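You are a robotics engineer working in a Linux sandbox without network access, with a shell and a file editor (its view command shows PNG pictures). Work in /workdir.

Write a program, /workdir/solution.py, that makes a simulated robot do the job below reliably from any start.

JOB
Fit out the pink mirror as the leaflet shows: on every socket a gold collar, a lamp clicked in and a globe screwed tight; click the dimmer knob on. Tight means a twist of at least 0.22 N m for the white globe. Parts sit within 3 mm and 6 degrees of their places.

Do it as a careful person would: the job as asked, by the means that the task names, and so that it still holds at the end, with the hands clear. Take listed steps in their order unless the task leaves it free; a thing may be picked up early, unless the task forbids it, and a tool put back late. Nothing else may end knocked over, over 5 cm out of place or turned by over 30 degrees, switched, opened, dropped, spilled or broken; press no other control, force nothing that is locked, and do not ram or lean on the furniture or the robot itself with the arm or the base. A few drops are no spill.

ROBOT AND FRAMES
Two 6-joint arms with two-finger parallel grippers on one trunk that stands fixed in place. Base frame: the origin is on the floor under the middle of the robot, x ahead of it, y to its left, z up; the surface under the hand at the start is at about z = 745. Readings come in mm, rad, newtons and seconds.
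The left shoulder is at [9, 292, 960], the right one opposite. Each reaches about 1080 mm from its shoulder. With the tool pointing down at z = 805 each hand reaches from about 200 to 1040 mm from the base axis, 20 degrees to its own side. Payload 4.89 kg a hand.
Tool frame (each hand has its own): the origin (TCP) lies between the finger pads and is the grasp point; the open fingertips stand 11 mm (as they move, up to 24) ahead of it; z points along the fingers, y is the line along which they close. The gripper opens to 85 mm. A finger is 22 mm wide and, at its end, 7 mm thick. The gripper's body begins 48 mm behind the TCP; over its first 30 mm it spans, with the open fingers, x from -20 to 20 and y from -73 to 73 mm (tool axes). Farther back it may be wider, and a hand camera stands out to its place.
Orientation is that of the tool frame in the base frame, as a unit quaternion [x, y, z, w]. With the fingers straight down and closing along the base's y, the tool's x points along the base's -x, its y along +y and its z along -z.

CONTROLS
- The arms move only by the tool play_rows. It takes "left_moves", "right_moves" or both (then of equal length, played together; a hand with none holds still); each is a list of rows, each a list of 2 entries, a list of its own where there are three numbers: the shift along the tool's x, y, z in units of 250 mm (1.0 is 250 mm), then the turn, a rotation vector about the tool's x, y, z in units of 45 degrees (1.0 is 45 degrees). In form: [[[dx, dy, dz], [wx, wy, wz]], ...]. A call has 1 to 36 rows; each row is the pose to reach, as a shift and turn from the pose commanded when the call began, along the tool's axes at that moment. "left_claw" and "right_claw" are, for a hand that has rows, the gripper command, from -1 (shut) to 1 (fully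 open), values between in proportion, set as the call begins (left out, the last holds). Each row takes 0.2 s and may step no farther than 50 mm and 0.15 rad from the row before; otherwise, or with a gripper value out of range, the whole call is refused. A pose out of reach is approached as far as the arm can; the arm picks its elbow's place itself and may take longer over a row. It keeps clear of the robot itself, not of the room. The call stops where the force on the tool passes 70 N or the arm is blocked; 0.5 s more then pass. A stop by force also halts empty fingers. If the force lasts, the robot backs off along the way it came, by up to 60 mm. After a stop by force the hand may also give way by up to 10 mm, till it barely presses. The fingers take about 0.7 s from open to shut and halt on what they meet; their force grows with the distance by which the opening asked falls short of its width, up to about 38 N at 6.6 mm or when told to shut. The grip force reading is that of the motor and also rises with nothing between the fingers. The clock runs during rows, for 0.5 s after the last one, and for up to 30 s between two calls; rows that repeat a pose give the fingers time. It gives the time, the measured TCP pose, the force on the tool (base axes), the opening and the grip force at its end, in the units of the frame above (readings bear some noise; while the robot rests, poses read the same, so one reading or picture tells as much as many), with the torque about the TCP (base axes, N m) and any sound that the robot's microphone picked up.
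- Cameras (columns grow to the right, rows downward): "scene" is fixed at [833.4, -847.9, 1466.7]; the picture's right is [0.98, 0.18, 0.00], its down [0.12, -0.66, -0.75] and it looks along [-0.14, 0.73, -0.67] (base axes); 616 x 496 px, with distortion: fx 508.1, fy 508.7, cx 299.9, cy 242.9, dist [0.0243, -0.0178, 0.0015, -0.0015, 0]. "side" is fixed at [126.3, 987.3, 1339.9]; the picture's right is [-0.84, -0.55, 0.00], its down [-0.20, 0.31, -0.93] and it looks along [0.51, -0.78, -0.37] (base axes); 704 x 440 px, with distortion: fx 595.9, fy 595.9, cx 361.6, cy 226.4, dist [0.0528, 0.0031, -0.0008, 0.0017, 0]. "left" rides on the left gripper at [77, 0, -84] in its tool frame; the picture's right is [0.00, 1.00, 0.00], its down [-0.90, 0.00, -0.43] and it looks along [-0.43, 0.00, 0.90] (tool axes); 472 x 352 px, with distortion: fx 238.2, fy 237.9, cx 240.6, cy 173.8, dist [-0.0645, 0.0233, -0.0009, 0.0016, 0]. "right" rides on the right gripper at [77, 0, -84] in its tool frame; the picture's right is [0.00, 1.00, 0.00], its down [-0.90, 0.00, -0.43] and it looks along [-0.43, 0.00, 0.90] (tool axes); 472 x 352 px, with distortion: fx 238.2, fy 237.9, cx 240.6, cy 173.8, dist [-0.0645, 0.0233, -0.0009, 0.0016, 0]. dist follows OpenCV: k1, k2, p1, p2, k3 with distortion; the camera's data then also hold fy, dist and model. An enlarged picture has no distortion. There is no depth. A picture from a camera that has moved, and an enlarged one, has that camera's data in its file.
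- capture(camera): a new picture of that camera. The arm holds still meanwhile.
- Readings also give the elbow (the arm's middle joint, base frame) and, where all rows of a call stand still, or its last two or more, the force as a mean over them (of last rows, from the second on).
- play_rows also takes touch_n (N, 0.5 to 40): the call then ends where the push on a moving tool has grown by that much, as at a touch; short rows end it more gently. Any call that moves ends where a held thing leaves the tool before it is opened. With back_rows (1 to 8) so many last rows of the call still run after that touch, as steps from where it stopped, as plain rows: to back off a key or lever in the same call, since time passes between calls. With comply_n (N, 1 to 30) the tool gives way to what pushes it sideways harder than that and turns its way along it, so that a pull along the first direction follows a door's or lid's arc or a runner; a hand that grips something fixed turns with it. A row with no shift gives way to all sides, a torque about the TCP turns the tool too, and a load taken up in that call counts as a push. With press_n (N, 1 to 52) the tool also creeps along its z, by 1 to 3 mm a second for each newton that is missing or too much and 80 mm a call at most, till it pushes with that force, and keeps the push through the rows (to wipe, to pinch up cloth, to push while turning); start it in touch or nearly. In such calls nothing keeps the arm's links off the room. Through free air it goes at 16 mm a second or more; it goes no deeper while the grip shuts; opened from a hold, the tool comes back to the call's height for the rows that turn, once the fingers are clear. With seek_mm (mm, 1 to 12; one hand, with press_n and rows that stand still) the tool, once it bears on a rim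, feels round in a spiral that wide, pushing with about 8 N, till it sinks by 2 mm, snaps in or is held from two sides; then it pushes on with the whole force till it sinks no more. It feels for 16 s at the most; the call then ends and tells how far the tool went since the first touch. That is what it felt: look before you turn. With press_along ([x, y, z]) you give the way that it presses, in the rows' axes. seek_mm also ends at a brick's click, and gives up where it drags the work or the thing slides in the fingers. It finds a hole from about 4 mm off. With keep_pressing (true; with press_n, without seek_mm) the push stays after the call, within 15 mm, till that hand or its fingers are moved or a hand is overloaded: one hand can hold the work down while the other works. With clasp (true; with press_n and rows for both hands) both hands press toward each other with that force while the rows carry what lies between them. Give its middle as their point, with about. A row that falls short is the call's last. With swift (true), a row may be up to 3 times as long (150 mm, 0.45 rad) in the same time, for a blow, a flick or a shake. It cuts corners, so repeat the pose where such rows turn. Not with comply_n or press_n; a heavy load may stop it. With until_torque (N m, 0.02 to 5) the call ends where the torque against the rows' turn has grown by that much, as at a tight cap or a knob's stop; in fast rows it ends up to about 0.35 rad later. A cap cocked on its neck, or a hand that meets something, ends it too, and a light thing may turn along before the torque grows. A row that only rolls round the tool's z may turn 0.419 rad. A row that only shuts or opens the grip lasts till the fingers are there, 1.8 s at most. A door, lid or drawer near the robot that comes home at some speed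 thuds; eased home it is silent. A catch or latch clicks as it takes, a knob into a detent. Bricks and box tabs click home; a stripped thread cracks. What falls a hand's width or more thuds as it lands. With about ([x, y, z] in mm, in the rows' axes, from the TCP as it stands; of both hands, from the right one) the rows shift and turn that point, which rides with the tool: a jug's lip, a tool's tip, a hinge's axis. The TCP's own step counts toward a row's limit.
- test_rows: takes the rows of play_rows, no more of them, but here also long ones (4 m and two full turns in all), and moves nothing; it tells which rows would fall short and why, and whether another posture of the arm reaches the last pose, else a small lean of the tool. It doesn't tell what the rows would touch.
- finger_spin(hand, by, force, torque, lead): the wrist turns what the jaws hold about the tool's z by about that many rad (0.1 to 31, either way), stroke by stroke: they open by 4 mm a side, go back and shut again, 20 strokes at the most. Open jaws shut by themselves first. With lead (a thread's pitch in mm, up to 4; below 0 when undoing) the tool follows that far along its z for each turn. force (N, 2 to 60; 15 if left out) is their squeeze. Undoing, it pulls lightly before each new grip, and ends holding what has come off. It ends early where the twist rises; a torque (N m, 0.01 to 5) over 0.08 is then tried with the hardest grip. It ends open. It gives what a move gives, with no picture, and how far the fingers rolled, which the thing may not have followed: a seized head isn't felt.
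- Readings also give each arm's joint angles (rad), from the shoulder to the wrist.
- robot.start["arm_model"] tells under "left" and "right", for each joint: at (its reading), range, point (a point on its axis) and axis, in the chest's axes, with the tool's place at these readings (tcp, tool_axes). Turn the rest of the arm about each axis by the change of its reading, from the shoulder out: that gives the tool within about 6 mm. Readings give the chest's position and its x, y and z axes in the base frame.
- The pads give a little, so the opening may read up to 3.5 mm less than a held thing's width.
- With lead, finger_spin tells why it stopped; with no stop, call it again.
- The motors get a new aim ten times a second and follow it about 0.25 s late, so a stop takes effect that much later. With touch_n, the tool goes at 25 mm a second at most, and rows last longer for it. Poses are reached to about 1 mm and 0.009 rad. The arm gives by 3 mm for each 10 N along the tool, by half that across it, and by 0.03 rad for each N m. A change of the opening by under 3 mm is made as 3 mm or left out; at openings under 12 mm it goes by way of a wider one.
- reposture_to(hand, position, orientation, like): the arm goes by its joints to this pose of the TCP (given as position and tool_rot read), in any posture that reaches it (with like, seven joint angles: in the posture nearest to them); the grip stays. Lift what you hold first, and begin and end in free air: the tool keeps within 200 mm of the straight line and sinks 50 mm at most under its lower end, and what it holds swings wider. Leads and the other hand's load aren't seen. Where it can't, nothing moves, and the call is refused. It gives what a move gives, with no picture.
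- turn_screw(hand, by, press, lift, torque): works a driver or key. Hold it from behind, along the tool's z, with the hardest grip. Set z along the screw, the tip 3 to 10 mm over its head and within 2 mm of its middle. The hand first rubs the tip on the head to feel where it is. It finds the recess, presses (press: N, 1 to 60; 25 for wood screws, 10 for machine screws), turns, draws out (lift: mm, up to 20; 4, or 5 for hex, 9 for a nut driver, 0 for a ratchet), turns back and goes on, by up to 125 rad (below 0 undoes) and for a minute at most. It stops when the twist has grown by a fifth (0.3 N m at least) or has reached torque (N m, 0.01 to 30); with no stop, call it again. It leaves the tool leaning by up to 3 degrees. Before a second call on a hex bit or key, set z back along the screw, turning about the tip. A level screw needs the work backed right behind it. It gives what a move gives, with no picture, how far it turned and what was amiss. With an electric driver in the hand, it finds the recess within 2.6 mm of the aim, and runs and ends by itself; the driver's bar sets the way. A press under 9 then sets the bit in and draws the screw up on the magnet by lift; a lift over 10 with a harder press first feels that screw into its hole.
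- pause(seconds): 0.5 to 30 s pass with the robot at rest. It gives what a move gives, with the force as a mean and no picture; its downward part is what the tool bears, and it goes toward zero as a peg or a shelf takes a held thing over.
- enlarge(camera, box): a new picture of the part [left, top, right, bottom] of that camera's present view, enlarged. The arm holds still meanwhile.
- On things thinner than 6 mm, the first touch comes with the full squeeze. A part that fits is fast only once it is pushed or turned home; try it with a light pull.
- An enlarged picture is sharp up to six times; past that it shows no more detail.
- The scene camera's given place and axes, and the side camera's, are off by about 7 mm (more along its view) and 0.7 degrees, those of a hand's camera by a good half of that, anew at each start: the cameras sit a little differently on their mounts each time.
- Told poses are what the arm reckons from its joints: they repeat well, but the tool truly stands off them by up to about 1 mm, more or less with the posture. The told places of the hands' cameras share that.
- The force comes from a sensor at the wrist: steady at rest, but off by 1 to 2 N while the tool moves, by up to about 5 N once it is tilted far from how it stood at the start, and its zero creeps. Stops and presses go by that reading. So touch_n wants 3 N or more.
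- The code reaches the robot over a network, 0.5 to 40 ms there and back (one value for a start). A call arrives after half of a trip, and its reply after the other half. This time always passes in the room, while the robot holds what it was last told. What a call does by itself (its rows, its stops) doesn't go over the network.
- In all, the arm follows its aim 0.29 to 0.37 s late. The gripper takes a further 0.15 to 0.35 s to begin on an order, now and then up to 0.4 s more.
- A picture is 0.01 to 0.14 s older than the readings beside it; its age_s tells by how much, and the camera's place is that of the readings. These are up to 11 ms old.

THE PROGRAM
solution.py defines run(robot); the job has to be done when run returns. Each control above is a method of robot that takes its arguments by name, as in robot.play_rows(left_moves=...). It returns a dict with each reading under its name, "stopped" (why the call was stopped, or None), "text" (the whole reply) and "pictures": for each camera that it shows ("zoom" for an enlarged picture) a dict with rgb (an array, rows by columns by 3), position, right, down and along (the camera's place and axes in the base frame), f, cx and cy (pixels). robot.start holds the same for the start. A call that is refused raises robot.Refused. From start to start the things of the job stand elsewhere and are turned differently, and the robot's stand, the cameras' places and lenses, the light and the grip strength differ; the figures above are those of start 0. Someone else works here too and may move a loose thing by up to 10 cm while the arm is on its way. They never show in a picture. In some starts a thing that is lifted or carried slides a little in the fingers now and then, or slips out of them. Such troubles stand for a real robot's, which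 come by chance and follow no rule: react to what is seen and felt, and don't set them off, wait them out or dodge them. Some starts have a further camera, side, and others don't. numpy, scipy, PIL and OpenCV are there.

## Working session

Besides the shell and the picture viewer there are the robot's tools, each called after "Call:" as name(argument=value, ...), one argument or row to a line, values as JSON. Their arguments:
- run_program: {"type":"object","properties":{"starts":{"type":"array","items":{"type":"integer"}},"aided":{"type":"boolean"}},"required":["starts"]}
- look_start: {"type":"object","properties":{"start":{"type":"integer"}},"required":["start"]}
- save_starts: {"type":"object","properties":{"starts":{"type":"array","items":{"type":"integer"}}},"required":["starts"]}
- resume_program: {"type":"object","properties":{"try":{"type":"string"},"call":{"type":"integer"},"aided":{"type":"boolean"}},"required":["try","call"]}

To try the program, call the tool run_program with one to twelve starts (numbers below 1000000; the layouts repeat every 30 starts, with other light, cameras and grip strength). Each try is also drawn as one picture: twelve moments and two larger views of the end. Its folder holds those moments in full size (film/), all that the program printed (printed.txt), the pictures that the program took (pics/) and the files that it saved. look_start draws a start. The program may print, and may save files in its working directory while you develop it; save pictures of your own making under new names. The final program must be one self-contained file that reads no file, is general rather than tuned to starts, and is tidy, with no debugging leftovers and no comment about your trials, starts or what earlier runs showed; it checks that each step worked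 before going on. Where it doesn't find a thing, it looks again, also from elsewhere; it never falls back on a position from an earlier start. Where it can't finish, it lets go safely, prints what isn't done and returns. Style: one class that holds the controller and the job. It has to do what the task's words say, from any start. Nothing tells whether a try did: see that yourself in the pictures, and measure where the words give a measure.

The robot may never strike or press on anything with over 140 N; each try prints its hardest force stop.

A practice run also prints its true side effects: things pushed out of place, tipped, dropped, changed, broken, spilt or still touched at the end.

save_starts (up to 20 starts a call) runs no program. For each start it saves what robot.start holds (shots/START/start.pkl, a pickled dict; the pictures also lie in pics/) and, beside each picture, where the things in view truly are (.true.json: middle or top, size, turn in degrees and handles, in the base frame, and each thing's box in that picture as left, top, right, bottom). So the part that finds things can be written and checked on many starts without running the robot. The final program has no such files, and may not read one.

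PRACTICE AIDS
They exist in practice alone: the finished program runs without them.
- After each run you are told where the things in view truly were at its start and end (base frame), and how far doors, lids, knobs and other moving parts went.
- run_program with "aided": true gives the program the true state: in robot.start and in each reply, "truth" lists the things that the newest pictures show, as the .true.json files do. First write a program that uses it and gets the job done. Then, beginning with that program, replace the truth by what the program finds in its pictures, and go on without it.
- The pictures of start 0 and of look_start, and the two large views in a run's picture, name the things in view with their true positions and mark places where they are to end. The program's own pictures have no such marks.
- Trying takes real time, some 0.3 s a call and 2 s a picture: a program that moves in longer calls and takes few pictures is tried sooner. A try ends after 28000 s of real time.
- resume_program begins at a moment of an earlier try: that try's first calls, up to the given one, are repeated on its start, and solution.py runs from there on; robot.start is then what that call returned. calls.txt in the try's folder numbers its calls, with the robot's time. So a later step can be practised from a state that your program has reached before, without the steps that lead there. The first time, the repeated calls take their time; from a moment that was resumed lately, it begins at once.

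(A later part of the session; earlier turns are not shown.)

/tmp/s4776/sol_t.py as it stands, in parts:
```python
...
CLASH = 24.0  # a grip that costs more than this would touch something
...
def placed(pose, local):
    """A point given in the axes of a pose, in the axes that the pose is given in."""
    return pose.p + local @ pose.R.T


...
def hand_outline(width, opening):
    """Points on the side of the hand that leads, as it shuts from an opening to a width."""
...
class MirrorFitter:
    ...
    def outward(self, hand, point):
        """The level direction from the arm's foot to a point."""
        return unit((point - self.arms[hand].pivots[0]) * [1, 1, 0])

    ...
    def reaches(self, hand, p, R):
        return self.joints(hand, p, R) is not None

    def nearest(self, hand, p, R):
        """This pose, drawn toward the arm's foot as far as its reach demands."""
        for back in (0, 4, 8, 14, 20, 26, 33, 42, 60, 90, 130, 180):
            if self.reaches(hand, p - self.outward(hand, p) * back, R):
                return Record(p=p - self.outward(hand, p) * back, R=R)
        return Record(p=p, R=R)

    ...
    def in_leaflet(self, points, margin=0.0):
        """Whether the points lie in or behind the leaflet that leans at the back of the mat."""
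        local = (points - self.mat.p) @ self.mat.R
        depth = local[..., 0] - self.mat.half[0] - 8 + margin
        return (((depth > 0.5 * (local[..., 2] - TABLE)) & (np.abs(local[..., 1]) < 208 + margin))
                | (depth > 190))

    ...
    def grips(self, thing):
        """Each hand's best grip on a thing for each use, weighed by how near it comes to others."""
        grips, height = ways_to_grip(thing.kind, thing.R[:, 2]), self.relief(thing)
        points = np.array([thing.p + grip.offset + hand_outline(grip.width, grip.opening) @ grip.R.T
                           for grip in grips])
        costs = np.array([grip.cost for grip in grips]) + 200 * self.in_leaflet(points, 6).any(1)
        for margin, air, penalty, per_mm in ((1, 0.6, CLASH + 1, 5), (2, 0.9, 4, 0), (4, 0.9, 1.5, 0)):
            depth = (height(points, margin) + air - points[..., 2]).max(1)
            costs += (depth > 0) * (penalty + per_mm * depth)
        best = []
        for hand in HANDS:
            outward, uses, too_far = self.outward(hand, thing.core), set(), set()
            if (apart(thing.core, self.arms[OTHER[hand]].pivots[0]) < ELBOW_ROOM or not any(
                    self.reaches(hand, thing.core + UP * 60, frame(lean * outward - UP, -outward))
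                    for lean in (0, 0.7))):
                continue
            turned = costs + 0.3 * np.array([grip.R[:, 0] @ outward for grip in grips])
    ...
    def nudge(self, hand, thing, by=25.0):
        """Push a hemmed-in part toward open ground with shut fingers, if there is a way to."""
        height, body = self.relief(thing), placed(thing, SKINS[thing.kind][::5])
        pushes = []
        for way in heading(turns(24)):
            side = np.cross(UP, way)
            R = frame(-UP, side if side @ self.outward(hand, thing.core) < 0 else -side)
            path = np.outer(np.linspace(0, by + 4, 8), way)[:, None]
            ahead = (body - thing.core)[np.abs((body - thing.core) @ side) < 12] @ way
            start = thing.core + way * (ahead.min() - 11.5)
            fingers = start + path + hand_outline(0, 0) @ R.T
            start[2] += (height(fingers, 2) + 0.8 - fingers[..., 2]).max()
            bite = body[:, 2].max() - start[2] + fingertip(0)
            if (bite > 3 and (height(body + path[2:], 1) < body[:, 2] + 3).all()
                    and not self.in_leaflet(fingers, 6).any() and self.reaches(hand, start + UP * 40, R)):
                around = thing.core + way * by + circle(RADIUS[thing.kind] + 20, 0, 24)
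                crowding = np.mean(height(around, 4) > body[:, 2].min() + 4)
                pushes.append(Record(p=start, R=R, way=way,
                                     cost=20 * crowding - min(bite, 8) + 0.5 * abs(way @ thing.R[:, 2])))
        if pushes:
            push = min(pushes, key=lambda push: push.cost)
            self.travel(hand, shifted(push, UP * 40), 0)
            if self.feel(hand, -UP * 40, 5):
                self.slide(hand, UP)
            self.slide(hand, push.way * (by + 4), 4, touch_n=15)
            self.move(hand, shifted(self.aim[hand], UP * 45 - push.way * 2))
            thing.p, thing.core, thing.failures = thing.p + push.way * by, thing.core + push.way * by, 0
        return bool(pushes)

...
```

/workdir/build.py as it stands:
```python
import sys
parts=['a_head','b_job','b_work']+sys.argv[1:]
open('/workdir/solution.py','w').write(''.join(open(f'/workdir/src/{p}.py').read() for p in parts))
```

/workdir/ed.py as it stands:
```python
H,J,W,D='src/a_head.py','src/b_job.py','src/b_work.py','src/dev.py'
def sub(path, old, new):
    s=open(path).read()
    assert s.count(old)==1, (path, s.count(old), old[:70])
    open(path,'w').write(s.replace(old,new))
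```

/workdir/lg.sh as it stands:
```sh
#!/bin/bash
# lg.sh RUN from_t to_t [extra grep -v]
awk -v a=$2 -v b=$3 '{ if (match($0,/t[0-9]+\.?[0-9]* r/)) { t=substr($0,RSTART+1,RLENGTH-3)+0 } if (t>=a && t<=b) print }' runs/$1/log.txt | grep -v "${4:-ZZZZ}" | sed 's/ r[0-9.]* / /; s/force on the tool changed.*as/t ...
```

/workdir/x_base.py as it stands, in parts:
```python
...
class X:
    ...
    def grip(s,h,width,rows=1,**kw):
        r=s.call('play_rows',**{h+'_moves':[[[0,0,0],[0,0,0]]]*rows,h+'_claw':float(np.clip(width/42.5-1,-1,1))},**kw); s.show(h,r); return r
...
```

View /workdir/runs/019_start16/pics/000_scene.png

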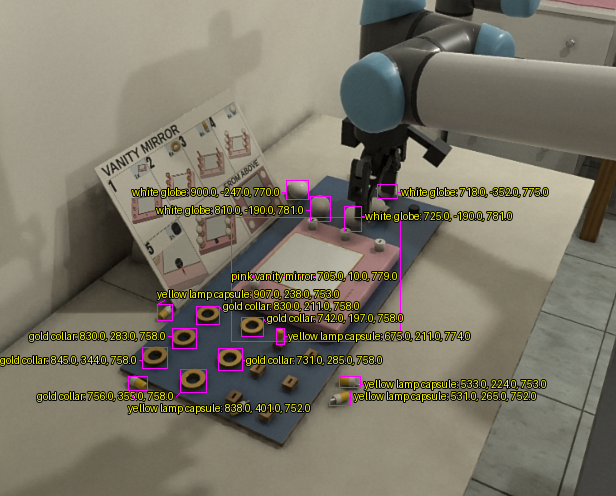

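View /workdir/runs/019_start16/pics/000_side.png

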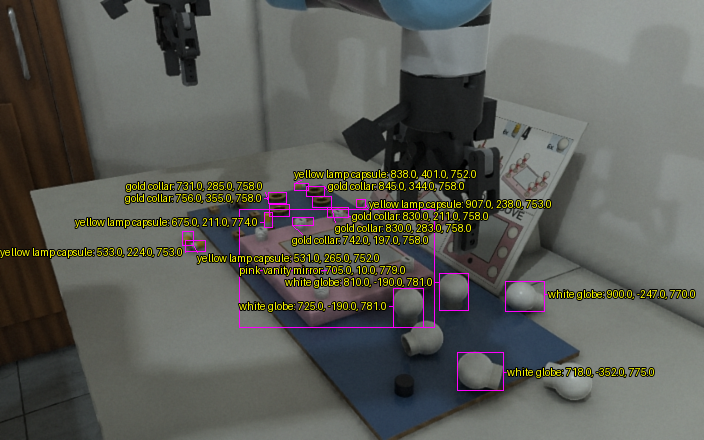

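```bash
cd /workdir; python3 - <<'E'
from ed import *
sub(W,'''        costs = np.array([grip.cost for grip in grips]) + 200 * self.in_leaflet(points, 6).any(1)
''','''        costs = np.array([grip.cost for grip in grips])
        for margin, penalty in ((-8, 200), (-2, CLASH + 1), (2, 4), (7, 4)):
            costs += penalty * self.in_leaflet(points, margin).any(1)
''')
sub(W,'not self.in_leaflet(fingers, 6).any()','not self.in_leaflet(fingers, 1).any()')
sub(J,'''        """This pose, drawn toward the arm's foot as far as its reach demands."""
        for back in (0, 4, 8, 14, 20, 26, 33, 42, 60, 90, 130, 180):
            if self.reaches(hand, p - self.outward(hand, p) * back, R):
                return Record(p=p - self.outward(hand, p) * back, R=R)
''','''        """This pose, drawn toward the arm's foot as far as its reach and the leaflet demand."""
        for back in (0, 4, 8, 14, 20, 26, 33, 42, 60, 90, 130, 180):
            pose = Record(p=p - self.outward(hand, p) * back, R=R)
            blocked = self.mat and self.in_leaflet(placed(pose, hand_outline(0, 0)), 10).any()
            if not blocked and self.reaches(hand, pose.p, R):
                return pose
''')
E
cat t_det.py | head -20; python3 build.py dev d_full; (for i in 16 46 76 106 136 166; do python3 t_mock.py $i $((i+1)); done) & (for i in 25 55 196 226 256 286; do python3 t_mock.py $i $((i+1)); done); wait
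```

```text
import sys,pickle,time,os; sys.path.insert(0,'/workdir')
os.system('python3 /workdir/build.py dev && cp /workdir/solution.py /tmp/sol_t.py') if 0 else None
src=''.join(open(f'/workdir/src/{p}.py').read() for p in ('a_head','b_job','b_work'))
os.makedirs(f'/tmp/s{os.getpid()}',exist_ok=True); open(f'/tmp/s{os.getpid()}/sol_t.py','w').write(src); sys.path.insert(0,f'/tmp/s{os.getpid()}')
from sol_t import *
from mont import mont
from tr import truth
np.set_printoptions(precision=1,suppress=True,linewidth=200)
COL=dict(collar=(0,0,255),lamp=(255,0,255),globe=(0,0,255),knob=(0,255,0),holder=(255,255,0))
def draw(im,v,kind,t,shape=None):
    L,_,s=outline(shape or SHAPES[kind],(t.R.T@(v.eye-t.p))[None])[:3]
    for u in project(v,L[s>0]@t.R.T+t.p): cv2.circle(im,tuple((u*16).astype(int)),10,COL.get(kind,(0,0,255)),-1,cv2.LINE_AA,4)
    u=project(v,t.p).astype(int); cv2.putText(im,'%d'%(t.quality*100),tuple(u+[8,-8]),0,.55,(0,255,255),1,cv2.LINE_AA)
def job(D):
    j=MirrorFitter(Record(start=D['start']))
    for k in('arms','level','mat','mirror'): setattr(j,k,D[k])
    return j
def views(j,r): return [develop(place_camera(p,j.arms[r['hand']].mount),j.arms[r['hand']].white) for p in r['pics']]
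if __name__=='__main__':
    D=pickle.load(open(f'runs/{sys.argv[1]}/data.pkl','rb')); j=job(D); ims=[]
25 t955 gap 153 {'l-shift': 1} {} {}
16 t968 gap 182 {'l-shift': 3, 'nudge': 0} {'clash lamp [907. 238. 752.]': 1, 'leaflet feel<pick': 9, 'leaflet set_grip<close_on': 1} {}
55 t972 gap 210 {'l-shift': 2} {} {}
46 t958 gap 164 {'l-shift': 3} {'leaflet feel<pick': 2, 'leaflet set_grip<close_on': 1} {}
196 t1114 gap 183 {} {} {'Mishap: no globe can be reached': 6, "left [('globe', array([ 233., -241.,   13.]), array([ 958., -231.,  767.]))]": 1, 'Not done: 0 collar(s), 0 lamp(s), 1 globe(s), 1 knob(s) still to fit, 0 globe(s) not tight.': 1}
76 t984 gap 164 {'l-shift': 4, 'nudge': 0} {'clash lamp [907. 238. 752.]': 1, 'leaflet pick<pick': 4, 'leaflet feel<pick': 10, 'leaflet set_grip<close_on': 1} {}
226 t967 gap 179 {'l-shift': 2, 'nudge': 0, 'g-shift': 1} {'clash lamp [907. 238. 752.]': 1, 'leaflet pick<pick': 4, 'leaflet feel<pick': 10, 'leaflet set_grip<close_on': 1} {}
106 t928 gap 182 {'l-shift': 1, 'nudge': 1} {'leaflet feel<pick': 8, 'leaflet set_grip<close_on': 1} {}
256 t909 gap 183 {'nudge': 1, 'l-shift': 1} {'clash lamp [907. 238. 752.]': 1, 'leaflet feel<pick': 9, 'leaflet set_grip<close_on': 1} {}
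136 t931 gap 164 {'l-shift': 2} {} {}
286 t950 gap 164 {'l-shift': 2, 'g-shift': 1} {'leaflet pick<pick': 3, 'leaflet feel<pick': 10, 'leaflet set_grip<close_on': 1} {}
166 t967 gap 179 {'l-shift': 2, 'g-shift': 1} {} {}
```

```bash
cd /workdir; python3 build.py dev d_full; python3 -c "import ast;ast.parse(open('solution.py').read())"
```

```text
(no output)
```

Call:
run_program(
  starts=[46],
)

```text
start 46: the program ran to its end; ended at 1491 s after 896 calls; force stops 0; side effects: none; picture: runs/020_start46/film.png
truly, at the start (base frame, mm): pink vanity mirror middle [705.0, 10.0, 779.0], turned -90.0 degrees; gold collar middle [845.0, 344.0, 758.0], turned 175.0 degrees; gold collar middle [830.0, 283.0, 758.0], turned -90.0 degrees; gold collar middle [830.0, 211.0, 758.0], turned -90.0 degrees; gold collar middle [756.0, 355.0, 758.0], turned -90.0 degrees; gold collar middle [731.0, 285.0, 758.0], turned -123.0 degrees; gold collar middle [742.0, 197.0, 758.0], turned 131.0 degrees; yellow lamp capsule middle [838.0, 401.0, 752.0], turned 101.0 degrees; white globe middle [810.0, -190.0, 781.0], turned -90.0 degrees; yellow lamp capsule middle [907.0, 238.0, 753.0], turned -155.0 degrees; white globe middle [718.0, -352.0, 775.0], turned -140.0 degrees; yellow lamp capsule middle [675.0, 211.0, 774.0], turned -90.0 degrees; white globe middle [900.0, -247.0, 770.0], turned -104.0 degrees; yellow lamp capsule middle [533.0, 224.0, 753.0], turned 105.0 degrees; white globe middle [725.0, -190.0, 781.0], turned -90.0 degrees; yellow lamp capsule middle [531.0, 265.0, 752.0], turned 163.0 degrees
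truly, at the end (base frame, mm): pink vanity mirror middle [705.0, 9.0, 779.0], turned -90.0 degrees; gold collar middle [705.0, -106.0, 788.0], turned 106.0 degrees; gold collar middle [627.0, -105.0, 788.0], turned -118.0 degrees; gold collar middle [783.0, 123.0, 788.0], turned -98.0 degrees; gold collar middle [783.0, -106.0, 788.0], turned -126.0 degrees; gold collar middle [628.0, 124.0, 788.0], turned -134.0 degrees; gold collar middle [705.0, 124.0, 788.0], turned 151.0 degrees; yellow lamp capsule middle [705.0, -106.0, 814.0], turned 89.0 degrees; white globe middle [783.0, 124.0, 820.0], turned 23.0 degrees; yellow lamp capsule middle [627.0, -106.0, 814.0], turned -90.0 degrees; white globe middle [627.0, -106.0, 820.0], turned -130.0 degrees; yellow lamp capsule middle [783.0, 124.0, 814.0], turned -91.0 degrees; white globe middle [705.0, -106.0, 820.0], turned 91.0 degrees; yellow lamp capsule middle [783.0, -106.0, 814.0], turned 88.0 degrees; white globe middle [783.0, -106.0, 820.0], turned 11.0 degrees; yellow lamp capsule middle [627.0, 124.0, 814.0], turned 88.0 degrees
Mishap: the left hand did not get the lamp
Mishap: the left hand was stopped: stopped in row 1 (left hand): the held thing left the tool; the commanded pose is now the measured one
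Mishap: the lamp is not where it was
Mishap: the lamp is no longer there
Mishap: the place on the mirror was not found
Mishap: the globe is no longer there
The mirror is fitted out.
sim 1491.4 real 2203 mishaps 7
```

View /workdir/runs/020_start46/film.png

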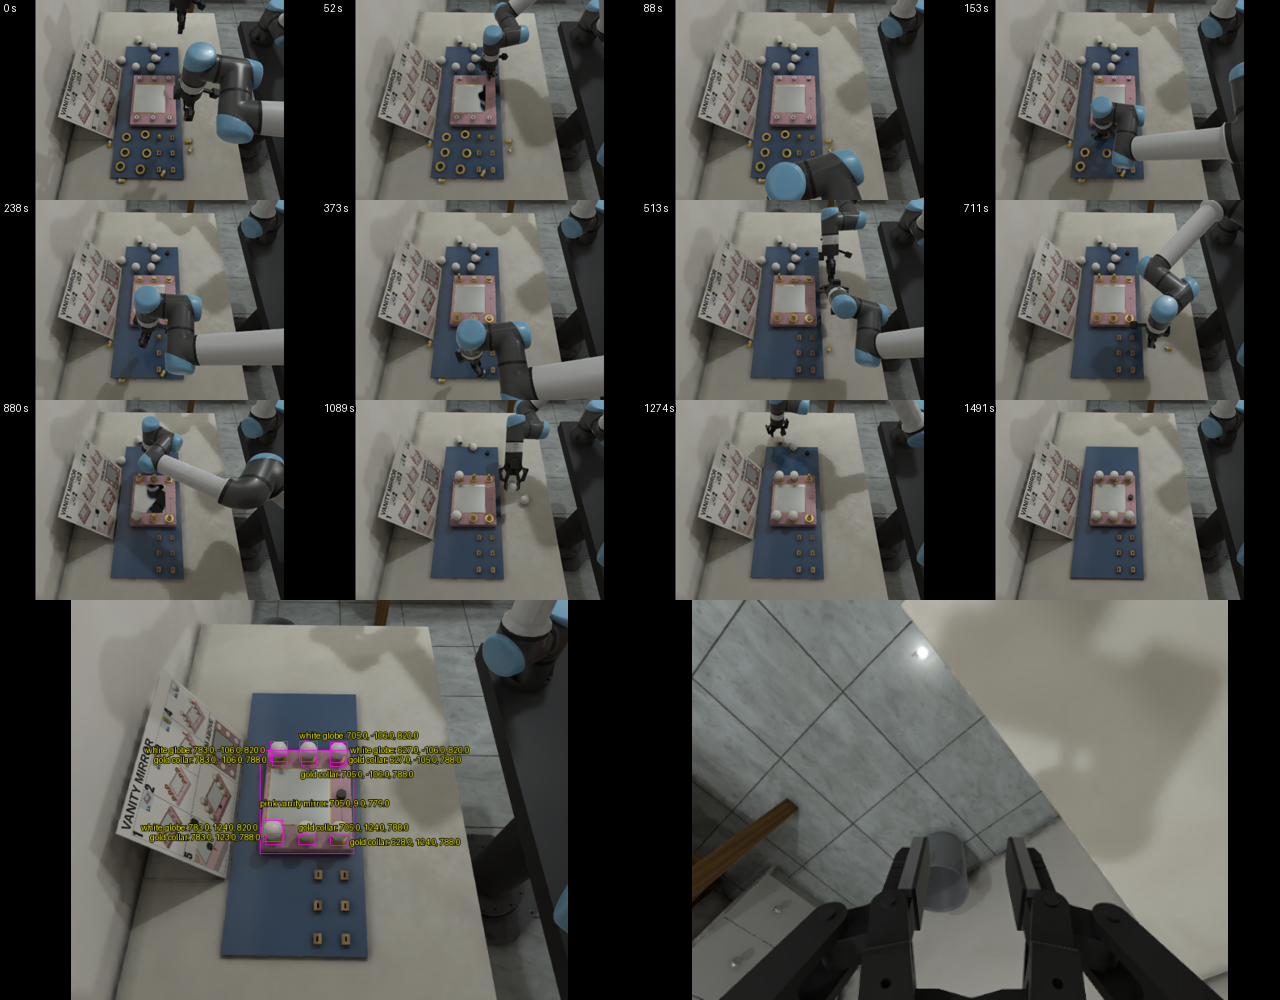

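```bash
cd /workdir; grep '^@' runs/020_start46/log.txt | cut -c1-170 | sed 's/  */ /g'
```

```text
@t28 r47 cal left [-1.3 -1.3 -4. ] [0.1 0.5 0.2] 753.4000000000001 [705.3 10.1 753.4] 0.12258879050658394
@t53 r88 cal right [-1. -2.5 -5.6] [ 0.4 -0. 0. ] 754.0 [707. 9.3 754. ] -0.28162531686449294
@t91 r141 fit_one collar vacant [0, 1, 2, 3, 4, 5] known 6 ck 91.3
@t98 r150 pick collar [829.6 211.2 760. ] tilt 0 left fit cost -0.3 lean 0 open 54 place 0
@t107 r160 held left [-0.2 0. 23.4] axis [ 0.1 -0. -57.3] blade 165
@t107 r160 install left 0 ck 106.9
@t109 r165 held left [-0.9 -0.5 24.3] axis [ 0.3 -0.2 -57.3] blade 165
@t112 r171 middle [782.9 125.2 804. ] off [-1.3 0.6 0. ]
@t116 r180 DONE
@t116 r180 fit_one collar vacant [1, 2, 3, 4, 5] known 5 ck 116.3
@t122 r189 pick collar [756.1 355. 758.9] tilt 0 left fit cost 1.2 lean 0 open 54 place 1
@t130 r204 held left [ 0.8 -0. 26.5] axis [ -0.1 0.3 -57.3] blade 180
@t130 r204 install left 1 ck 130.4
@t134 r211 held left [ 0.4 -0.6 26.2] axis [ -0.1 0.6 -57.3] blade 180
@t136 r214 middle [ 783.2 -104.7 804. ] off [0. 0.4 0. ]
@t140 r223 DONE
@t140 r223 fit_one collar vacant [2, 3, 4, 5] known 4 ck 140.2
@t145 r230 pick collar [741.9 197.1 759.4] tilt 0 left fit cost 1.2 lean 0 open 54 place 2
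@t154 r242 held left [-0. 0. 25.1] axis [ -0.2 -0.2 -57.3] blade 135
@t154 r242 install left 2 ck 154.2
@t156 r245 held left [-0.3 -0.4 25.5] axis [ 0.2 -0.4 -57.3] blade 135
@t158 r247 middle [705. 125.2 804. ] off [-0.6 -0.1 0. ]
@t163 r256 DONE
@t163 r256 fit_one collar vacant [3, 4, 5] known 3 ck 162.6
@t167 r261 pick collar [844.8 344. 759.6] tilt 0 left fit cost -0.2 lean 0 open 54 place 3
@t177 r273 held left [ 0.5 -0. 24.5] axis [ -0.4 0.2 -57.3] blade -150
@t177 r273 install left 3 ck 176.7
@t180 r279 held left [-0.4 -0.3 25.1] axis [ -0.2 0.3 -57.3] blade -150
@t182 r281 middle [ 705.3 -104.9 804. ] off [ 0.4 -0. 0. ]
@t186 r288 DONE
@t186 r288 fit_one collar vacant [4, 5] known 2 ck 186.3
@t192 r295 pick collar [730.8 285. 759.5] tilt 0 left fit cost 1.2 lean 0 open 54 place 4
@t200 r309 held left [ 1. -0. 26.9] axis [ 0. 0.2 -57.3] blade 165
@t200 r309 install left 4 ck 200.3
@t203 r315 held left [ 0.6 -0.7 27.3] axis [ 0.2 0.2 -57.3] blade 165
@t204 r318 middle [626.9 124.8 804. ] off [-0.6 -0.4 0. ]
@t209 r328 DONE
@t209 r328 fit_one collar vacant [5] known 1 ck 208.9
@t214 r337 pick collar [829.8 283.2 759.3] tilt 0 left fit cost 1.2 lean 0 open 54 place 5
@t222 r351 held left [ 0.4 0. 24.6] axis [ 0.2 -0.3 -57.3] blade 165
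@t222 r351 install left 5 ck 222.2
@t226 r360 held left [ 0.2 -0.6 24.9] axis [ 0.3 0.3 -57.3] blade 165
@t229 r366 middle [ 627. -104.8 804. ] off [ 0.4 -0. 0. ]
@t233 r377 DONE
@t233 r377 fit_one lamp vacant [0, 1, 2, 3, 4, 5] known 6 ck 233.1
@t239 r388 pick lamp [674.7 211. 784. ] tilt 0 right fit cost -0.3 lean 0 open 26 place 0
@t254 r409 held right [ 0. -0. 36.9] axis [ 0.3 0.1 -57.3] blade -135
@t262 r424 held right [ 0. -2.1 37.5] axis [ -3.4 1.1 -57.2] blade 134
@t262 r424 install right 0 ck 261.7
@t269 r438 held right [ 0.1 -1.5 37.5] axis [ -1.6 0.7 -57.3] blade 134
@t272 r443 middle [784.2 124.2 804. ] off [ 0.2 -0.1 0. ]
@t285 r481 DONE
@t285 r481 fit_one lamp vacant [1, 2, 3, 4, 5] known 5 ck 284.9
@t292 r491 pick lamp [528.5 257.1 752. ] tilt 93 left pass cost 5.1 lean 0 open 21 place 1
@t308 r508 TROUBLE RuntimeError the left hand did not get the lamp
@t311 r511 fit_one lamp vacant [1, 2, 3, 4, 5] known 5 ck 310.6
@t326 r532 pick lamp [542.6 225.5 752. ] tilt 93 right pass cost 6.4 lean 12 open 28 place 1
@t335 r545 held right [-0.5 0. 20.8] axis [-54.5 -9.8 14.6] blade 3
@t349 r572 held left [-0.2 -1.2 39.2] axis [ -1.7 2.7 -57.2] blade 11
@t349 r572 install left 1 ck 348.8
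@t357 r584 held left [-0.1 -1.4 39.2] axis [ -2.4 2.3 -57.2] blade 11
@t360 r587 middle [ 783.1 -104.5 804. ] off [0.1 0.6 0. ]
@t369 r602 DONE
@t369 r602 fit_one lamp vacant [2, 3, 4, 5] known 4 ck 368.9
@t376 r610 pick lamp [659.1 374.6 761. ] tilt 93 left shift cost 2.7 lean 0 open 48 place None
@t385 r617 held left [-0.4 -8.8 17. ] axis [ 0. 57.2 3. ] blade -92
@t394 r627 fit_one lamp vacant [2, 3, 4, 5] known 4 ck 393.9
@t407 r641 pick lamp [494.5 317.3 752. ] tilt 93 right pass cost -0.2 lean 0 open 28 place 2
@t415 r650 held right [ 0.3 0. 18. ] axis [-57.2 -0. 3.2] blade 2
@t429 r669 held left [-0.6 -1. 39.5] axis [ -0.5 3.6 -57.2] blade 80
@t429 r669 install left 2 ck 428.6
@t435 r679 held left [-0.7 -1.4 39.5] axis [ -0.7 1.8 -57.3] blade 80
@t437 r682 middle [704.9 125.1 804. ] off [-0.6 -0.1 0. ]
@t446 r707 DONE
@t446 r707 fit_one lamp vacant [3, 4, 5] known 3 ck 445.8
@t453 r719 pick lamp [829.2 400.9 752. ] tilt 93 left shift cost 4.0 lean 0 open 48 place None
@t464 r734 held left [-5.6 9. 14.8] axis [ 0.2 -57.2 3.2] blade 89
@t474 r749 fit_one lamp vacant [3, 4, 5] known 3 ck 473.5
@t486 r766 pick lamp [494.6 318.2 752. ] tilt 93 left pass cost 0.1 lean 0 open 28 place 3
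@t503 r784 held left [ 0.1 0. 18.8] axis [-57.2 -0.1 3.2] blade -1
@t518 r810 held right [ 0.3 -2.1 37.8] axis [ -0.1 1.5 -57.3] blade -102
@t518 r810 install right 3 ck 517.6
@t524 r820 held right [-0.8 -0.7 37.8] axis [ 2. 1.3 -57.3] blade -102
@t526 r822 middle [ 706.5 -105.3 804. ] off [ 1.1 -0.2 0. ]
@t535 r841 DONE
@t535 r841 fit_one lamp vacant [4, 5] known 2 ck 534.7
@t543 r851 pick lamp [533.4 253.4 752. ] tilt 93 right shift cost 1.3 lean 0 open 28 place None
@t551 r859 held right [-26.8 -0. 18.8] axis [57.2 0.1 3. ] blade 180
@t559 r870 fit_one lamp vacant [4, 5] known 2 ck 559.0
@t566 r879 pick lamp [524.2 248.2 752. ] tilt 93 left pass cost 3.1 lean 0 open 28 place 4
@t582 r894 TROUBLE RuntimeError the left hand was stopped: stopped in row 1 (left hand): the held thing left the tool; the commanded pose is now the measured one
@t589 r901 fit_one lamp vacant [4, 5] known 2 ck 589.3
@t603 r915 pick lamp [523. 248.2 752. ] tilt 93 left pass cost 2.8 lean 0 open 21 place 4
@t620 r931 held left [-0.5 -0. 18. ] axis [-56.4 9.9 2.9] blade -6
@t634 r954 held right [ 1.9 -2.2 35.5] axis [ -2.4 1.9 -57.2] blade 123
@t634 r954 install right 4 ck 633.7
@t641 r967 held right [ 1.9 -1.5 35.5] axis [ -0.6 1.9 -57.3] blade 123
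@t642 r970 middle [628.1 124.6 804. ] off [-0.2 -0.4 0. ]
@t656 r1005 DONE
@t656 r1005 fit_one lamp vacant [5] known 1 ck 655.6
@t670 r1021 pick lamp [907.6 246.8 752. ] tilt 93 left shift cost 6.5 lean 0 open 21 place None
@t680 r1032 held left [-19.4 0. 22.4] axis [57.2 -0.1 3. ] blade -175
@t689 r1046 fit_one lamp vacant [5] known 1 ck 689.2
@t702 r1061 pick lamp [525.2 247.6 752. ] tilt 93 right pass cost 0.8 lean 0 open 28 place 5
@t709 r1068 TROUBLE RuntimeError the lamp is not where it was
@t711 r1070 fit_one lamp vacant [5] known 1 ck 711.0
@t719 r1080 TROUBLE RuntimeError the lamp is no longer there
@t722 r1083 fit_one lamp vacant [5] known 1 ck 721.9
@t734 r1096 pick lamp [439.4 259.1 752. ] tilt 93 left pass cost 0.4 lean 0 open 28 place 5
@t745 r1108 held left [-1.9 0. 19. ] axis [-57.2 -0.3 3.2] blade -4
@t764 r1141 held right [-0.3 -1.8 38. ] axis [ 1. 0.6 -57.3] blade 103
@t764 r1141 install right 5 ck 764.3
@t771 r1152 held right [-1.5 -0.5 38.1] axis [ 3.4 0. -57.2] blade 103
@t773 r1154 middle [ 628.7 -105.4 804. ] off [ 0.8 -0.2 0. ]
@t781 r1172 DONE
@t781 r1172 fit_one globe vacant [0, 1, 2, 3, 4, 5] known 6 ck 781.1
@t786 r1178 pick globe [ 811.4 -190.6 785.2] tilt 0 right fit cost -0.3 lean 0 open 57 place 0
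@t795 r1189 held right [-0.5 -0. 39.8] axis [ 0.2 0. -57.3] blade -165
@t795 r1189 install right 0 ck 794.6
@t799 r1197 held right [ 0.8 0.2 39.9] axis [ 0.6 -0. -57.3] blade -165
@t801 r1199 middle [784.5 124.6 804. ] off [-0.3 0.3 -0. ]
@t860 r1343 DONE
@t860 r1343 fit_one globe vacant [1, 2, 3, 4, 5] known 5 ck 859.7
@t864 r1349 pick globe [ 726.3 -190.9 785.6] tilt 0 left fit cost -0.3 lean 0 open 57 place 1
@t881 r1373 held left [ 1.2 -0.1 45.2] axis [ -0.4 0.2 -57.3] blade 135
@t881 r1373 install left 1 ck 880.8
@t885 r1382 held left [ 1.3 -0.8 46.2] axis [ -0.2 1.3 -57.3] blade 135
@t887 r1385 middle [ 783.6 -104.8 804. ] off [-0. 0.4 -0. ]
@t940 r1502 DONE
@t940 r1502 fit_one globe vacant [2, 3, 4, 5] known 4 ck 939.7
@t953 r1515 pick globe [ 898.3 -247.3 772.4] tilt 0 right fit cost -0.3 lean 0 open 57 place 2
@t962 r1523 held right [-0.3 0.1 40.2] axis [ -0.1 -0.1 -57.3] blade -165
@t962 r1523 install right 2 ck 961.8
@t967 r1532 held right [-1.9 0.3 42. ] axis [ 0. -0.4 -57.3] blade -165
@t967 r1532 SLID
@t977 r1544 held right [-11.9 2.2 39.9] axis [ 15.5 -5.5 -54.9] blade -165
@t988 r1555 held right [-10.3 3.2 41.1] axis [ 15.6 -5.4 -54.9] blade -165
@t990 r1557 middle [706.4 124.7 804. ] off [-0.1 -0.1 0. ]
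@t1020 r1611 held right [-20.7 1.5 35.4] axis [ 33.6 -5.4 -46.1] blade -161
@t1041 r1638 TROUBLE RuntimeError the place on the mirror was not found
@t1049 r1649 fit_one globe vacant [2, 3, 4, 5] known 4 ck 1049.1
@t1054 r1654 TROUBLE RuntimeError the globe is no longer there
@t1065 r1664 fit_one globe vacant [2, 3, 4, 5] known 4 ck 1064.6
@t1070 r1671 pick globe [ 705.7 -261.7 774.2] tilt 57 right pass cost 2.0 lean 36 open 57 place 2
@t1085 r1684 held right [31.6 0.1 6.7] axis [-57.2 -0.2 2.7] blade -6
@t1100 r1699 held left [ 2.6 -2. 40.4] axis [ -6. 4.4 -56.8] blade 90
@t1100 r1699 install left 2 ck 1099.7
@t1108 r1707 held left [ 3.8 -2.2 40.3] axis [ -6.8 4.2 -56.7] blade 90
@t1109 r1709 middle [705.1 124.7 804. ] off [-0.3 0.4 -0. ]
@t1164 r1790 DONE
@t1164 r1790 fit_one globe vacant [3, 4, 5] known 3 ck 1163.8
@t1169 r1796 pick globe [441.3 6.2 766.1] tilt 78 right pass cost 0.8 lean 12 open 57 place 3
@t1184 r1805 held right [32.1 0.1 9.8] axis [-57.3 -0.2 -0.2] blade 95
@t1197 r1819 held left [-0.9 0.8 41. ] axis [ 0.2 -0.6 -57.3] blade 88
@t1197 r1819 install left 3 ck 1196.9
@t1204 r1827 held left [ 0.3 -0.1 40.7] axis [ -0.6 -0.5 -57.3] blade 88
@t1207 r1830 middle [ 705.7 -105.7 804. ] off [ 0.2 0. -0. ]
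@t1259 r1910 DONE
@t1259 r1910 fit_one globe vacant [4, 5] known 2 ck 1259.2
@t1270 r1916 pick globe [ 813.5 -418.4 766.5] tilt 80 right pass cost 0.8 lean 12 open 57 place 4
@t1280 r1924 held right [30.2 0.1 8.9] axis [-57.3 -0.2 1.5] blade 17
@t1296 r1940 held left [-0.1 0.8 41.3] axis [ 0.1 -1.5 -57.3] blade 90
@t1296 r1940 install left 4 ck 1296.0
@t1304 r1949 held left [ 1.5 0.5 40.2] axis [ -0.5 -1.3 -57.3] blade 90
@t1305 r1951 middle [627.4 124.1 804. ] off [-0.1 -0.1 -0. ]
@t1359 r2040 DONE
@t1359 r2040 fit_one globe vacant [5] known 1 ck 1358.6
@t1368 r2047 pick globe [ 716.7 -350. 776.1] tilt 79 right pass cost 1.1 lean 12 open 57 place 5
@t1378 r2055 held right [30. 0.1 9.6] axis [-57.3 -0.2 1.6] blade -23
@t1391 r2070 held left [-0.7 -1.7 40.6] axis [ -0.6 3.2 -57.2] blade 91
@t1391 r2070 install left 5 ck 1391.2
@t1398 r2078 held left [ 0.4 -2. 39.8] axis [ -1.1 3.6 -57.2] blade 91
@t1400 r2080 middle [ 627.7 -106.2 804. ] off [ 0.1 -0.2 -0. ]
@t1455 r2164 DONE
@t1455 r2164 fit_one knob vacant [6] known 1 ck 1454.7
@t1464 r2170 pick knob [ 633.9 -315.4 763.4] tilt 0 right fit cost -0.3 lean 0 open 38 place 6
@t1472 r2175 held right [-0.5 0. 26.6] axis [ -0.1 -0.1 -57.3] blade -165
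@t1472 r2175 install right 6 ck 1472.0
@t1475 r2179 held right [ 1.9 -0.6 25.7] axis [ -1.4 0.4 -57.3] blade -165
@t1475 r2179 SLID
@t1478 r2181 middle [620.6 8.1 796. ] off [-0. -0.4 0. ]
@t1486 r2198 DONE
```

```bash
cd /workdir; ls runs/020_start46/film; W=230 ./lg.sh 020_start46 284 312; echo; W=230 ./lg.sh 020_start46 560 590
```

```text
00_0s.png
01_52s.png
02_88s.png
03_153s.png
04_238s.png
05_373s.png
06_513s.png
07_711s.png
08_880s.png
09_1089s.png
10_1274s.png
11_1491s.png
 #205 t284.9 let_go<click_in r n2 p[783.1 122.5 883.6] F[0.0 0.1 -0.1] T0.0 w32.0/0 q-0.27 
@t285 DONE
@t285 fit_one lamp vacant [1 2 3 4 5] known 5 ck 284.9
 #206 t288.1 travel<look_down r n10 claw=1.0 p[577.0 253.3 907.2] F[0.3 -0.3 0.7] T0.0 w85.2/0 q-0.21 
 #208 t290.1 travel<look_down r n6 claw=1.0 p[503.2 304.0 907.4] F[0.5 -0.4 0.9] T0.0 w85.2/0 q-0.10 
 #210 t292.0 travel<look_down r n6 claw=1.0 p[500.2 220.1 907.7] F[-0.1 0.3 0.6] T0.0 w85.2/0 q-0.17 
 FIT196 resting lamp q0.49 d[ 9. 15.2 -0.2] tilt119.7
 FIT197 resting lamp q0.51 d[-17.7 -4.4 -0.2] tilt13.8
 FIT198 resting holder q0.52 d[ 1.6 -1.8 -0. ] tilt0.0
 FIT199 resting holder q0.55 d[ 2.1 4. -0. ] tilt0.0
 STOCK200 h[615 282 764] 0 q0.55; h[614 210 764] 0 q0.52; l[542 225 752] 93 q0.51; l[528 257 752] 93 q0.49
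@t292 pick lamp [528.5 257.1 752. ] tilt 93 left pass cost 5.1 lean 0 open 21 place 1
 #212 t298.3 park<travel r n22 p[449.1 -740.3 958.6] F[0.1 0.4 0.4] T-0.01 w85.2/0 q-0.27 
 #213 t303.8 travel<pick l n24 claw=-0.51 p[536.4 272.2 824.9] F[0.4 0.7 0.4] T0.02 w20.4/0 q-2.07 
 FIT201 pick lamp q0.53 d[-1.4 1.4 -0. ] tilt0.1
 #215 t306.5 feel<pick l n10 touch_n=5 p[534.6 273.1 777.0] F[0.0 0.4 1.2] T0.02 w20.4/0 q-2.07 
 #216 t307.8 set_grip<close_on l n1 claw=-1.0 p[536.2 272.9 782.6] F[-0.3 -2.3 14.0] T0.01 w0.0/26 q-2.07 
@t308 TROUBLE RuntimeError the left hand did not get the lamp
 #217 t309.5 set_grip<let_go l n1 claw=-0.25 p[536.3 272.9 782.3] F[0.2 -0.3 -0.2] T0.0 w32.0/0 q-2.07 
 #218 t310.6 let_go<free_hands l n2 p[534.7 274.1 821.9] F[0.2 0.1 -0.1] T0.0 w32.0/0 q-2.07 
@t311 fit_one lamp vacant [1 2 3 4 5] known 5 ck 310.6

 #366 t561.6 travel<look_down r n9 claw=1.0 p[570.2 268.6 907.2] F[-0.2 -0.1 0.9] T0.0 w85.2/0 q-0.69 
 #368 t563.6 travel<look_down r n6 claw=1.0 p[481.2 277.9 907.4] F[0.1 -0.8 0.7] T0.0 w85.2/0 q-0.60 
 #370 t565.5 travel<look_down r n6 claw=1.0 p[518.0 203.8 907.1] F[-0.3 -0.1 0.8] T0.0 w85.2/0 q-0.70 
 FIT248 resting lamp q0.48 d[ 8.9 14.5 -0.2] tilt124.0
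 FIT249 resting holder q0.62 d[-0.4 1.1 -0. ] tilt0.0
 FIT250 resting holder q0.53 d[ 1.2 -0.8 -0. ] tilt0.0
 STOCK251 h[615 282 764] 0 q0.62; h[614 210 764] 0 q0.53; l[524 248 752] 93 q0.48
@t566 pick lamp [524.2 248.2 752. ] tilt 93 left pass cost 3.1 lean 0 open 28 place 4
 #372 t571.5 park<travel r n21 p[451.0 -740.7 958.8] F[0.0 -0.3 0.6] T0.0 w85.2/0 q-0.27 
 #373 t577.0 travel<pick l n24 claw=-0.34 p[533.4 262.1 824.6] F[0.6 -0.1 0.2] T0.06 w28.0/0 q-2.12 
 FIT252 pick lamp q0.56 d[-1.5 1.2 -0. ] tilt0.2
 #375 t579.7 feel<pick l n10 touch_n=5 p[531.6 262.8 775.9] F[1.7 0.5 0.4] T0.03 w28.0/0 q-2.12 
 #376 t581.0 set_grip<close_on l n1 claw=-1.0 p[531.7 262.8 776.2] F[1.8 0.2 1.3] T0.04 w14.4/36 q-2.12 
 #377 t581.8 pick<pick l n1 p[531.4 263.8 820.9] F[1.3 0.3 -0.3] T0.01 w0.0/27 q-2.12 row 1 (left) held thing left the tool; the commanded p 
@t582 TROUBLE RuntimeError the left hand was stopped: stopped in row 1 (left hand): the held thing left the tool; the commanded pose is now the measured one
 #378 t583.3 set_grip<let_go l n1 claw=-0.25 p[531.5 263.5 821.1] F[1.4 -0.1 -0.4] T0.02 w32.0/0 q-2.12 
 #379 t584.4 let_go<free_hands l n2 p[531.4 263.8 865.7] F[1.7 -0.6 -0.4] T0.02 w32.0/0 q-2.12 
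 #380 t589.3 travel<look_down l n21 claw=1.0 p[539.1 267.2 1000.7] F[0.3 0.2 -0.7] T0.01 w85.2/0 q0.42 
 FIT253 resting lamp q0.60 d[10.4 15.4 -0.5] tilt124.3
 FIT254 resting globe q0.24 d[ 8.6 -30.5 0.9] tilt100.8
 FIT255 resting knob q0.20 d[-3.6 -2. 0.1] tilt28.0
 FIT256 resting knob q0.39 d[ 8. -4.8 0. ] tilt28.0
 FIT257 resting holder q0.73 d[ 1. -0.7 0. ] tilt0.0
 FIT258 resting holder q0.77 d[ 1.1 0.6 -0. ] tilt0.0
 FIT259 resting holder q0.70 d[ 3. -1. 0.] tilt0.0
 FIT260 resting holder q0.70 d[1.1 0.9 0. ] tilt0.0
 FIT261 resting holder q0.79 d[ 1.3 -1. 0. ] tilt0.0
 FIT262 resting holder q0.61 d[2.7 0.9 0. ] tilt0.0
 STOCK263 h[613 211 764] 0 q0.79; h[612 354 764] 0 q0.77; h[674 211 764] 0 q0.73; h[613 283 764] 0 q0.70; h[674 283 764] 0 q0.70; l[521 248 752] 93 q0.60
@t589 fit_one lamp vacant [4 5] known 2 ck 589.3
```

```bash
cd /workdir; W=230 ./lg.sh 020_start46 953 1066
```

```text
@t953 pick globe [ 898.3 -247.3 772.4] tilt 0 right fit cost -0.3 lean 0 open 57 place 2
 #589 t956.0 travel<pick r n10 claw=0.34 p[897.5 -248.4 830.0] F[0.3 -0.9 1.1] T0.0 w56.8/0 q-0.21 
 FIT303 pick globe q0.71 d[-0.4 0. -0. ] tilt0.0
 #591 t958.8 feel<pick r n10 touch_n=5 p[897.8 -248.3 782.1] F[0.1 -0.5 1.7] T0.01 w56.8/0 q-0.22 
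 #592 t960.9 set_grip<close_on r n1 claw=-1.0 p[897.8 -248.3 782.1] F[0.0 -0.3 1.4] T0.01 w44.4/36 q-0.22 
 #593 t961.8 pick<pick r n1 p[897.2 -248.5 826.8] F[0.4 -0.3 0.6] T-0.01 w44.4/36 q-0.22 
@t962 held right [-0.3 0.1 40.2] axis [ -0.1 -0.1 -57.3] blade -165
@t962 install right 2 ck 961.8
 #594 t966.7 travel<hover r n21 p[690.3 136.2 909.4] F[0.4 -1.0 0.7] T-0.01 w44.4/36 q-1.93 
 FIT304 hover LAMP_ON_SOCKET q0.50 d[-0.3 -0.3 0. ] tilt0.0
 FIT305 see_held globe q0.65 d[-1.4 0.8 -1.8] tilt0.3
@t967 held right [-1.9 0.3 42. ] axis [ 0. -0.4 -57.3] blade -165
@t967 SLID
 #597 t971.7 travel<show r n21 p[536.0 -22.8 918.5] F[2.7 1.9 1.0] T0.24 w44.4/35 q0.63 
 #598 t972.6 travel<show r n1 p[528.8 -30.3 919.1] F[3.0 1.5 0.4] T0.27 w44.4/35 q0.74 
 #599 t977.3 show<line_up l n20 claw=1.0 p[530.5 39.0 927.6] F[4.0 -2.2 -0.7] T-0.32 w85.2/0 q-1.36 
 FIT306 see_held globe q0.27 d[ 9.6 -3.3 -1.2] tilt16.6
@t977 held right [-11.9 2.2 39.9] axis [ 15.5 -5.5 -54.9] blade -165
 #602 t981.5 park<travel l n17 p[450.4 740.7 958.8] F[1.2 -0.4 0.5] T0.02 w85.2/0 q-0.27 
 #603 t986.4 travel<hover r n21 p[676.6 121.4 910.6] F[0.7 0.1 0.7] T-0.01 w44.4/36 q-1.65 
 #604 t988.1 travel<hover r n5 p[691.3 135.6 904.7] F[0.9 -0.4 0.4] T0.01 w44.4/36 q-1.89 
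 FIT307 hover LAMP_ON_SOCKET q0.43 d[-0.3 -0.3 0. ] tilt0.0
 FIT308 see_held globe q0.66 d[ 0.9 -1.9 -0.9] tilt0.1
@t988 held right [-10.3 3.2 41.1] axis [ 15.6 -5.4 -54.9] blade -165
 #607 t989.7 settle<line_up r n4 p[704.5 124.3 877.9] F[0.8 -0.4 1.0] T0.01 w44.4/35 q-1.91 
@t990 middle [706.4 124.7 804. ] off [-0.1 -0.1 0. ]
 short 42.1
 #608 t991.3 feel<lower r n10 touch_n=5 p[704.7 124.4 864.7] F[1.0 0.0 2.7] T0.01 w44.4/35 q-1.91 row 5 (right) touch 
 short 28.9
 #609 t1008.6 press<set_globe_on r n12 press_n=8 seek_mm=4 p[702.9 122.2 864.0] F[4.5 -4.0 8.1] T-0.05 w44.4/36 q-1.90 ['the right tool went since the first touch: [-1.9 -1.9 -0.7]']
 #610 t1009.5 press<set_globe_on r n1 p[702.0 123.4 864.0] F[3.0 -2.2 4.6] T-0.03 w44.4/36 q-1.90 
 short 28.2
 #611 t1010.6 feel<lower r n16 touch_n=5 p[702.1 123.5 864.0] F[1.6 0.0 1.8] T-0.03 w44.4/35 q-1.90 row 3 (right) touch 
 short 28.2
 #612 t1011.5 install<install r n1 p[701.4 124.3 908.2] F[0.8 -0.2 0.0] T-0.01 w44.4/36 q-1.90 
 #613 t1015.4 travel<show r n16 p[521.6 -33.2 913.1] F[2.7 1.4 1.1] T0.24 w44.4/35 q-0.26 
 #614 t1020.1 show<install l n20 claw=1.0 p[529.7 39.3 929.1] F[3.7 -2.3 -1.0] T-0.31 w85.2/0 q-1.36 
 FIT309 see_held globe q0.27 d[10.1 -1.1 6.1] tilt20.1
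@t1020 held right [-20.7 1.5 35.4] axis [ 33.6 -5.4 -46.1] blade -161
 #617 t1024.3 park<travel l n17 p[450.3 740.6 959.1] F[1.5 -0.3 0.3] T0.04 w85.2/0 q-0.27 
 #618 t1028.3 travel<hover r n16 p[661.4 102.7 898.2] F[-0.3 -1.9 0.6] T0.05 w44.4/36 q-0.70 
 FIT310 hover LAMP_ON_SOCKET q0.01 d[ 4.2 -4.4 -0. ] tilt0.0
 #620 t1031.2 travel<look_down r n11 p[742.7 -23.9 1000.1] F[-0.3 0.3 0.1] T-0.01 w44.4/36 q-0.23 
 #622 t1032.9 travel<look_down r n5 p[687.7 60.2 999.8] F[0.1 -1.0 0.7] T-0.01 w44.4/36 q-0.10 
 #624 t1036.0 travel<hover r n11 p[661.7 101.7 897.7] F[-0.1 -1.5 0.8] T0.04 w44.4/36 q-0.70 
 FIT311 hover LAMP_ON_SOCKET q0.02 d[ 4.4 -4.7 0. ] tilt0.0
 #626 t1039.0 travel<look_down r n11 p[742.5 -24.3 1000.4] F[0.4 -0.3 0.8] T-0.01 w44.4/36 q-0.23 
 #628 t1040.7 travel<look_down r n5 p[687.4 59.1 1000.5] F[0.8 -0.9 0.7] T0.0 w44.4/35 q-0.10 
@t1041 TROUBLE RuntimeError the place on the mirror was not found
 #630 t1043.0 travel<set_down r n7 p[524.0 63.8 831.2] F[-1.1 -2.5 1.1] T-0.03 w44.4/36 q-0.08 
 #631 t1045.8 feel<set_down r n11 touch_n=5 p[524.1 63.9 787.0] F[-0.4 -2.5 2.5] T-0.08 w44.4/36 q-0.08 row 11 (right) touch 
 #632 t1046.7 set_down<free_hands r n1 p[524.1 63.9 787.1] F[-0.6 -2.4 2.1] T-0.06 w44.4/36 q-0.08 
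 #633 t1048.0 set_grip<let_go r n1 claw=0.35 p[524.1 63.9 787.0] F[-1.0 -2.5 1.5] T-0.04 w58.0/0 q-0.08 
 #634 t1049.1 let_go<set_down r n2 p[538.6 85.3 823.9] F[-1.4 -2.7 0.9] T-0.04 w58.0/0 q-0.07 
@t1049 fit_one globe vacant [2 3 4 5] known 4 ck 1049.1
 #635 t1052.2 travel<look_down r n10 claw=1.0 p[571.9 45.7 907.5] F[0.4 -0.4 1.3] T0.01 w84.8/0 q-0.26 
 #637 t1054.1 travel<look_down r n6 claw=1.0 p[507.0 108.4 907.0] F[0.3 -0.6 1.4] T0.0 w84.8/0 q-0.13 
 STOCK312 
@t1054 TROUBLE RuntimeError the globe is no longer there
 #639 t1055.3 set_grip<let_go r n1 claw=1.0 p[507.1 108.3 907.1] F[0.6 -0.5 1.6] T0.0 w84.8/0 q-0.13 
 #640 t1056.4 let_go<free_hands r n2 p[506.6 108.1 952.5] F[0.2 -0.7 0.4] T-0.01 w85.2/0 q-0.13 
 #641 t1060.7 park<travel r n18 p[451.0 -740.7 959.9] F[0.5 -0.2 1.1] T-0.01 w85.2/0 q-0.27 
 #642 t1064.6 travel<look_down l n16 claw=1.0 p[509.8 100.5 999.7] F[0.9 -0.1 0.0] T0.03 w85.2/0 q-0.94 
 FIT313 resting globe q0.79 d[-18.3 -23. 1. ] tilt51.2
 FIT314 resting globe q0.28 d[ -6.1 -27.6 0.9] tilt76.4
 FIT315 resting globe q0.24 d[ -8. -29.1 0.9] tilt77.1
 FIT316 resting globe q0.21 d[-31.3 -6.4 0.9] tilt11.6
 FIT317 resting knob q0.29 d[-0.9 1.7 -2. ] tilt0.0
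 FIT318 resting knob q0.19 d[-3.1 -0.9 0.1] tilt28.0
 FIT319 resting holder q0.76 d[ 1.2 -0.9 0. ] tilt0.0
 FIT320 resting holder q0.47 d[ 1.6 -1. -0. ] tilt0.0
 STOCK321 g[441 7 767] 82 q0.79; h[612 212 764] 0 q0.76
@t1065 fit_one globe vacant [2 3 4 5] known 4 ck 1064.6
```

```bash
cd /workdir; cat dv.py; cat t_plan.py; python3 dv.py 020_start46 305 306 308 309
```

```text
"""dv.py run n1 n2 ... : montage of debug fits"""
import sys; sys.path.insert(0,'/workdir')
from t_det import *
import sol_t
def load(run,n):
    d=pickle.load(open(f'/workdir/runs/{run}/dbg/{n}.pkl','rb')); V=[]
    for v in d['views']:
        V.append(develop(Record(eye=v['eye'],axes=v['axes'],focus=v['focus'],centre=v['centre'],picture=dict(rgb=cv2.imdecode(v['jpg'],1))),v['white']))
        if 'clear' in v: V[-1].clear=cv2.imdecode(v['clear'],0)
    d['V']=V; return d
def shape_of(n): return SHAPES.get(n) or getattr(sol_t,n)
def pics(d,n,r=None):
    out=[]
    for v in d['V']:
        im=v.picture['rgb'][:,:,::-1].copy()
        if d['who']=='stock':
            for t in d['things']: draw(im,v,t.kind,t)
        else: draw(im,v,'x',r or d['r'],shape_of(d['name']))
        cv2.putText(im,f"{n} {d['who']}",(4,16),0,.55,(0,255,255),1,cv2.LINE_AA); out.append(im)
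    return out
if __name__=='__main__':
    ims=[]
    for a in sys.argv[2:]:
        for n in (range(int(a.split('-')[0]),int(a.split('-')[1])+1) if '-' in a else [int(a)]): ims+=pics(load(sys.argv[1],n),n)
    mont(ims,'v/a.png',min(4,len(ims)) if len(ims)<=12 else 5,1 if len(ims)<=12 else .8)
"""t_plan.py RUN n : replay a close-up, list grips and the nudge"""
from dv import *
import glob
run,n=sys.argv[1:3]; d=load(run,n)
j=MirrorFitter(Record(start=pickle.load(open('shots/0/start.pkl','rb'))))
for k in('level','mat','mirror','fitted'): setattr(j,k,d[k])
for t in j.take_stock(d['V'],d['centre'],d['half']):
    if t.kind=='holder' or apart(t.core,d['centre'])>30: continue
    print(t.kind,t.core,t.R[:,2].round(2),'q%.2f'%t.quality)
    for g in j.grips(t): print('  ',g.hand,g.use,'%.1f'%g.cost,'open',g.opening,'lean %.0f'%np.degrees(angle(g.R[:,2],-UP)),'tip',g.p+g.R[:,2]*fingertip(g.width),'h %.0f'%((g.p+g.R[:,2]*fingertip(g.width)-t.p)@t.R[:,2]))
    j.travel=lambda h,g,o: (print('   push from',g.p-UP*64.3),j.aim.__setitem__(h,g)); j.feel=lambda h,s,st: print('   feel',s); j.move=lambda *a:0
    t0=time.time(); j.nudge(j.hand_for(t.core),t); print(time.time()-t0)
    print('spots',j.free_spots(t.core)[:3])
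```

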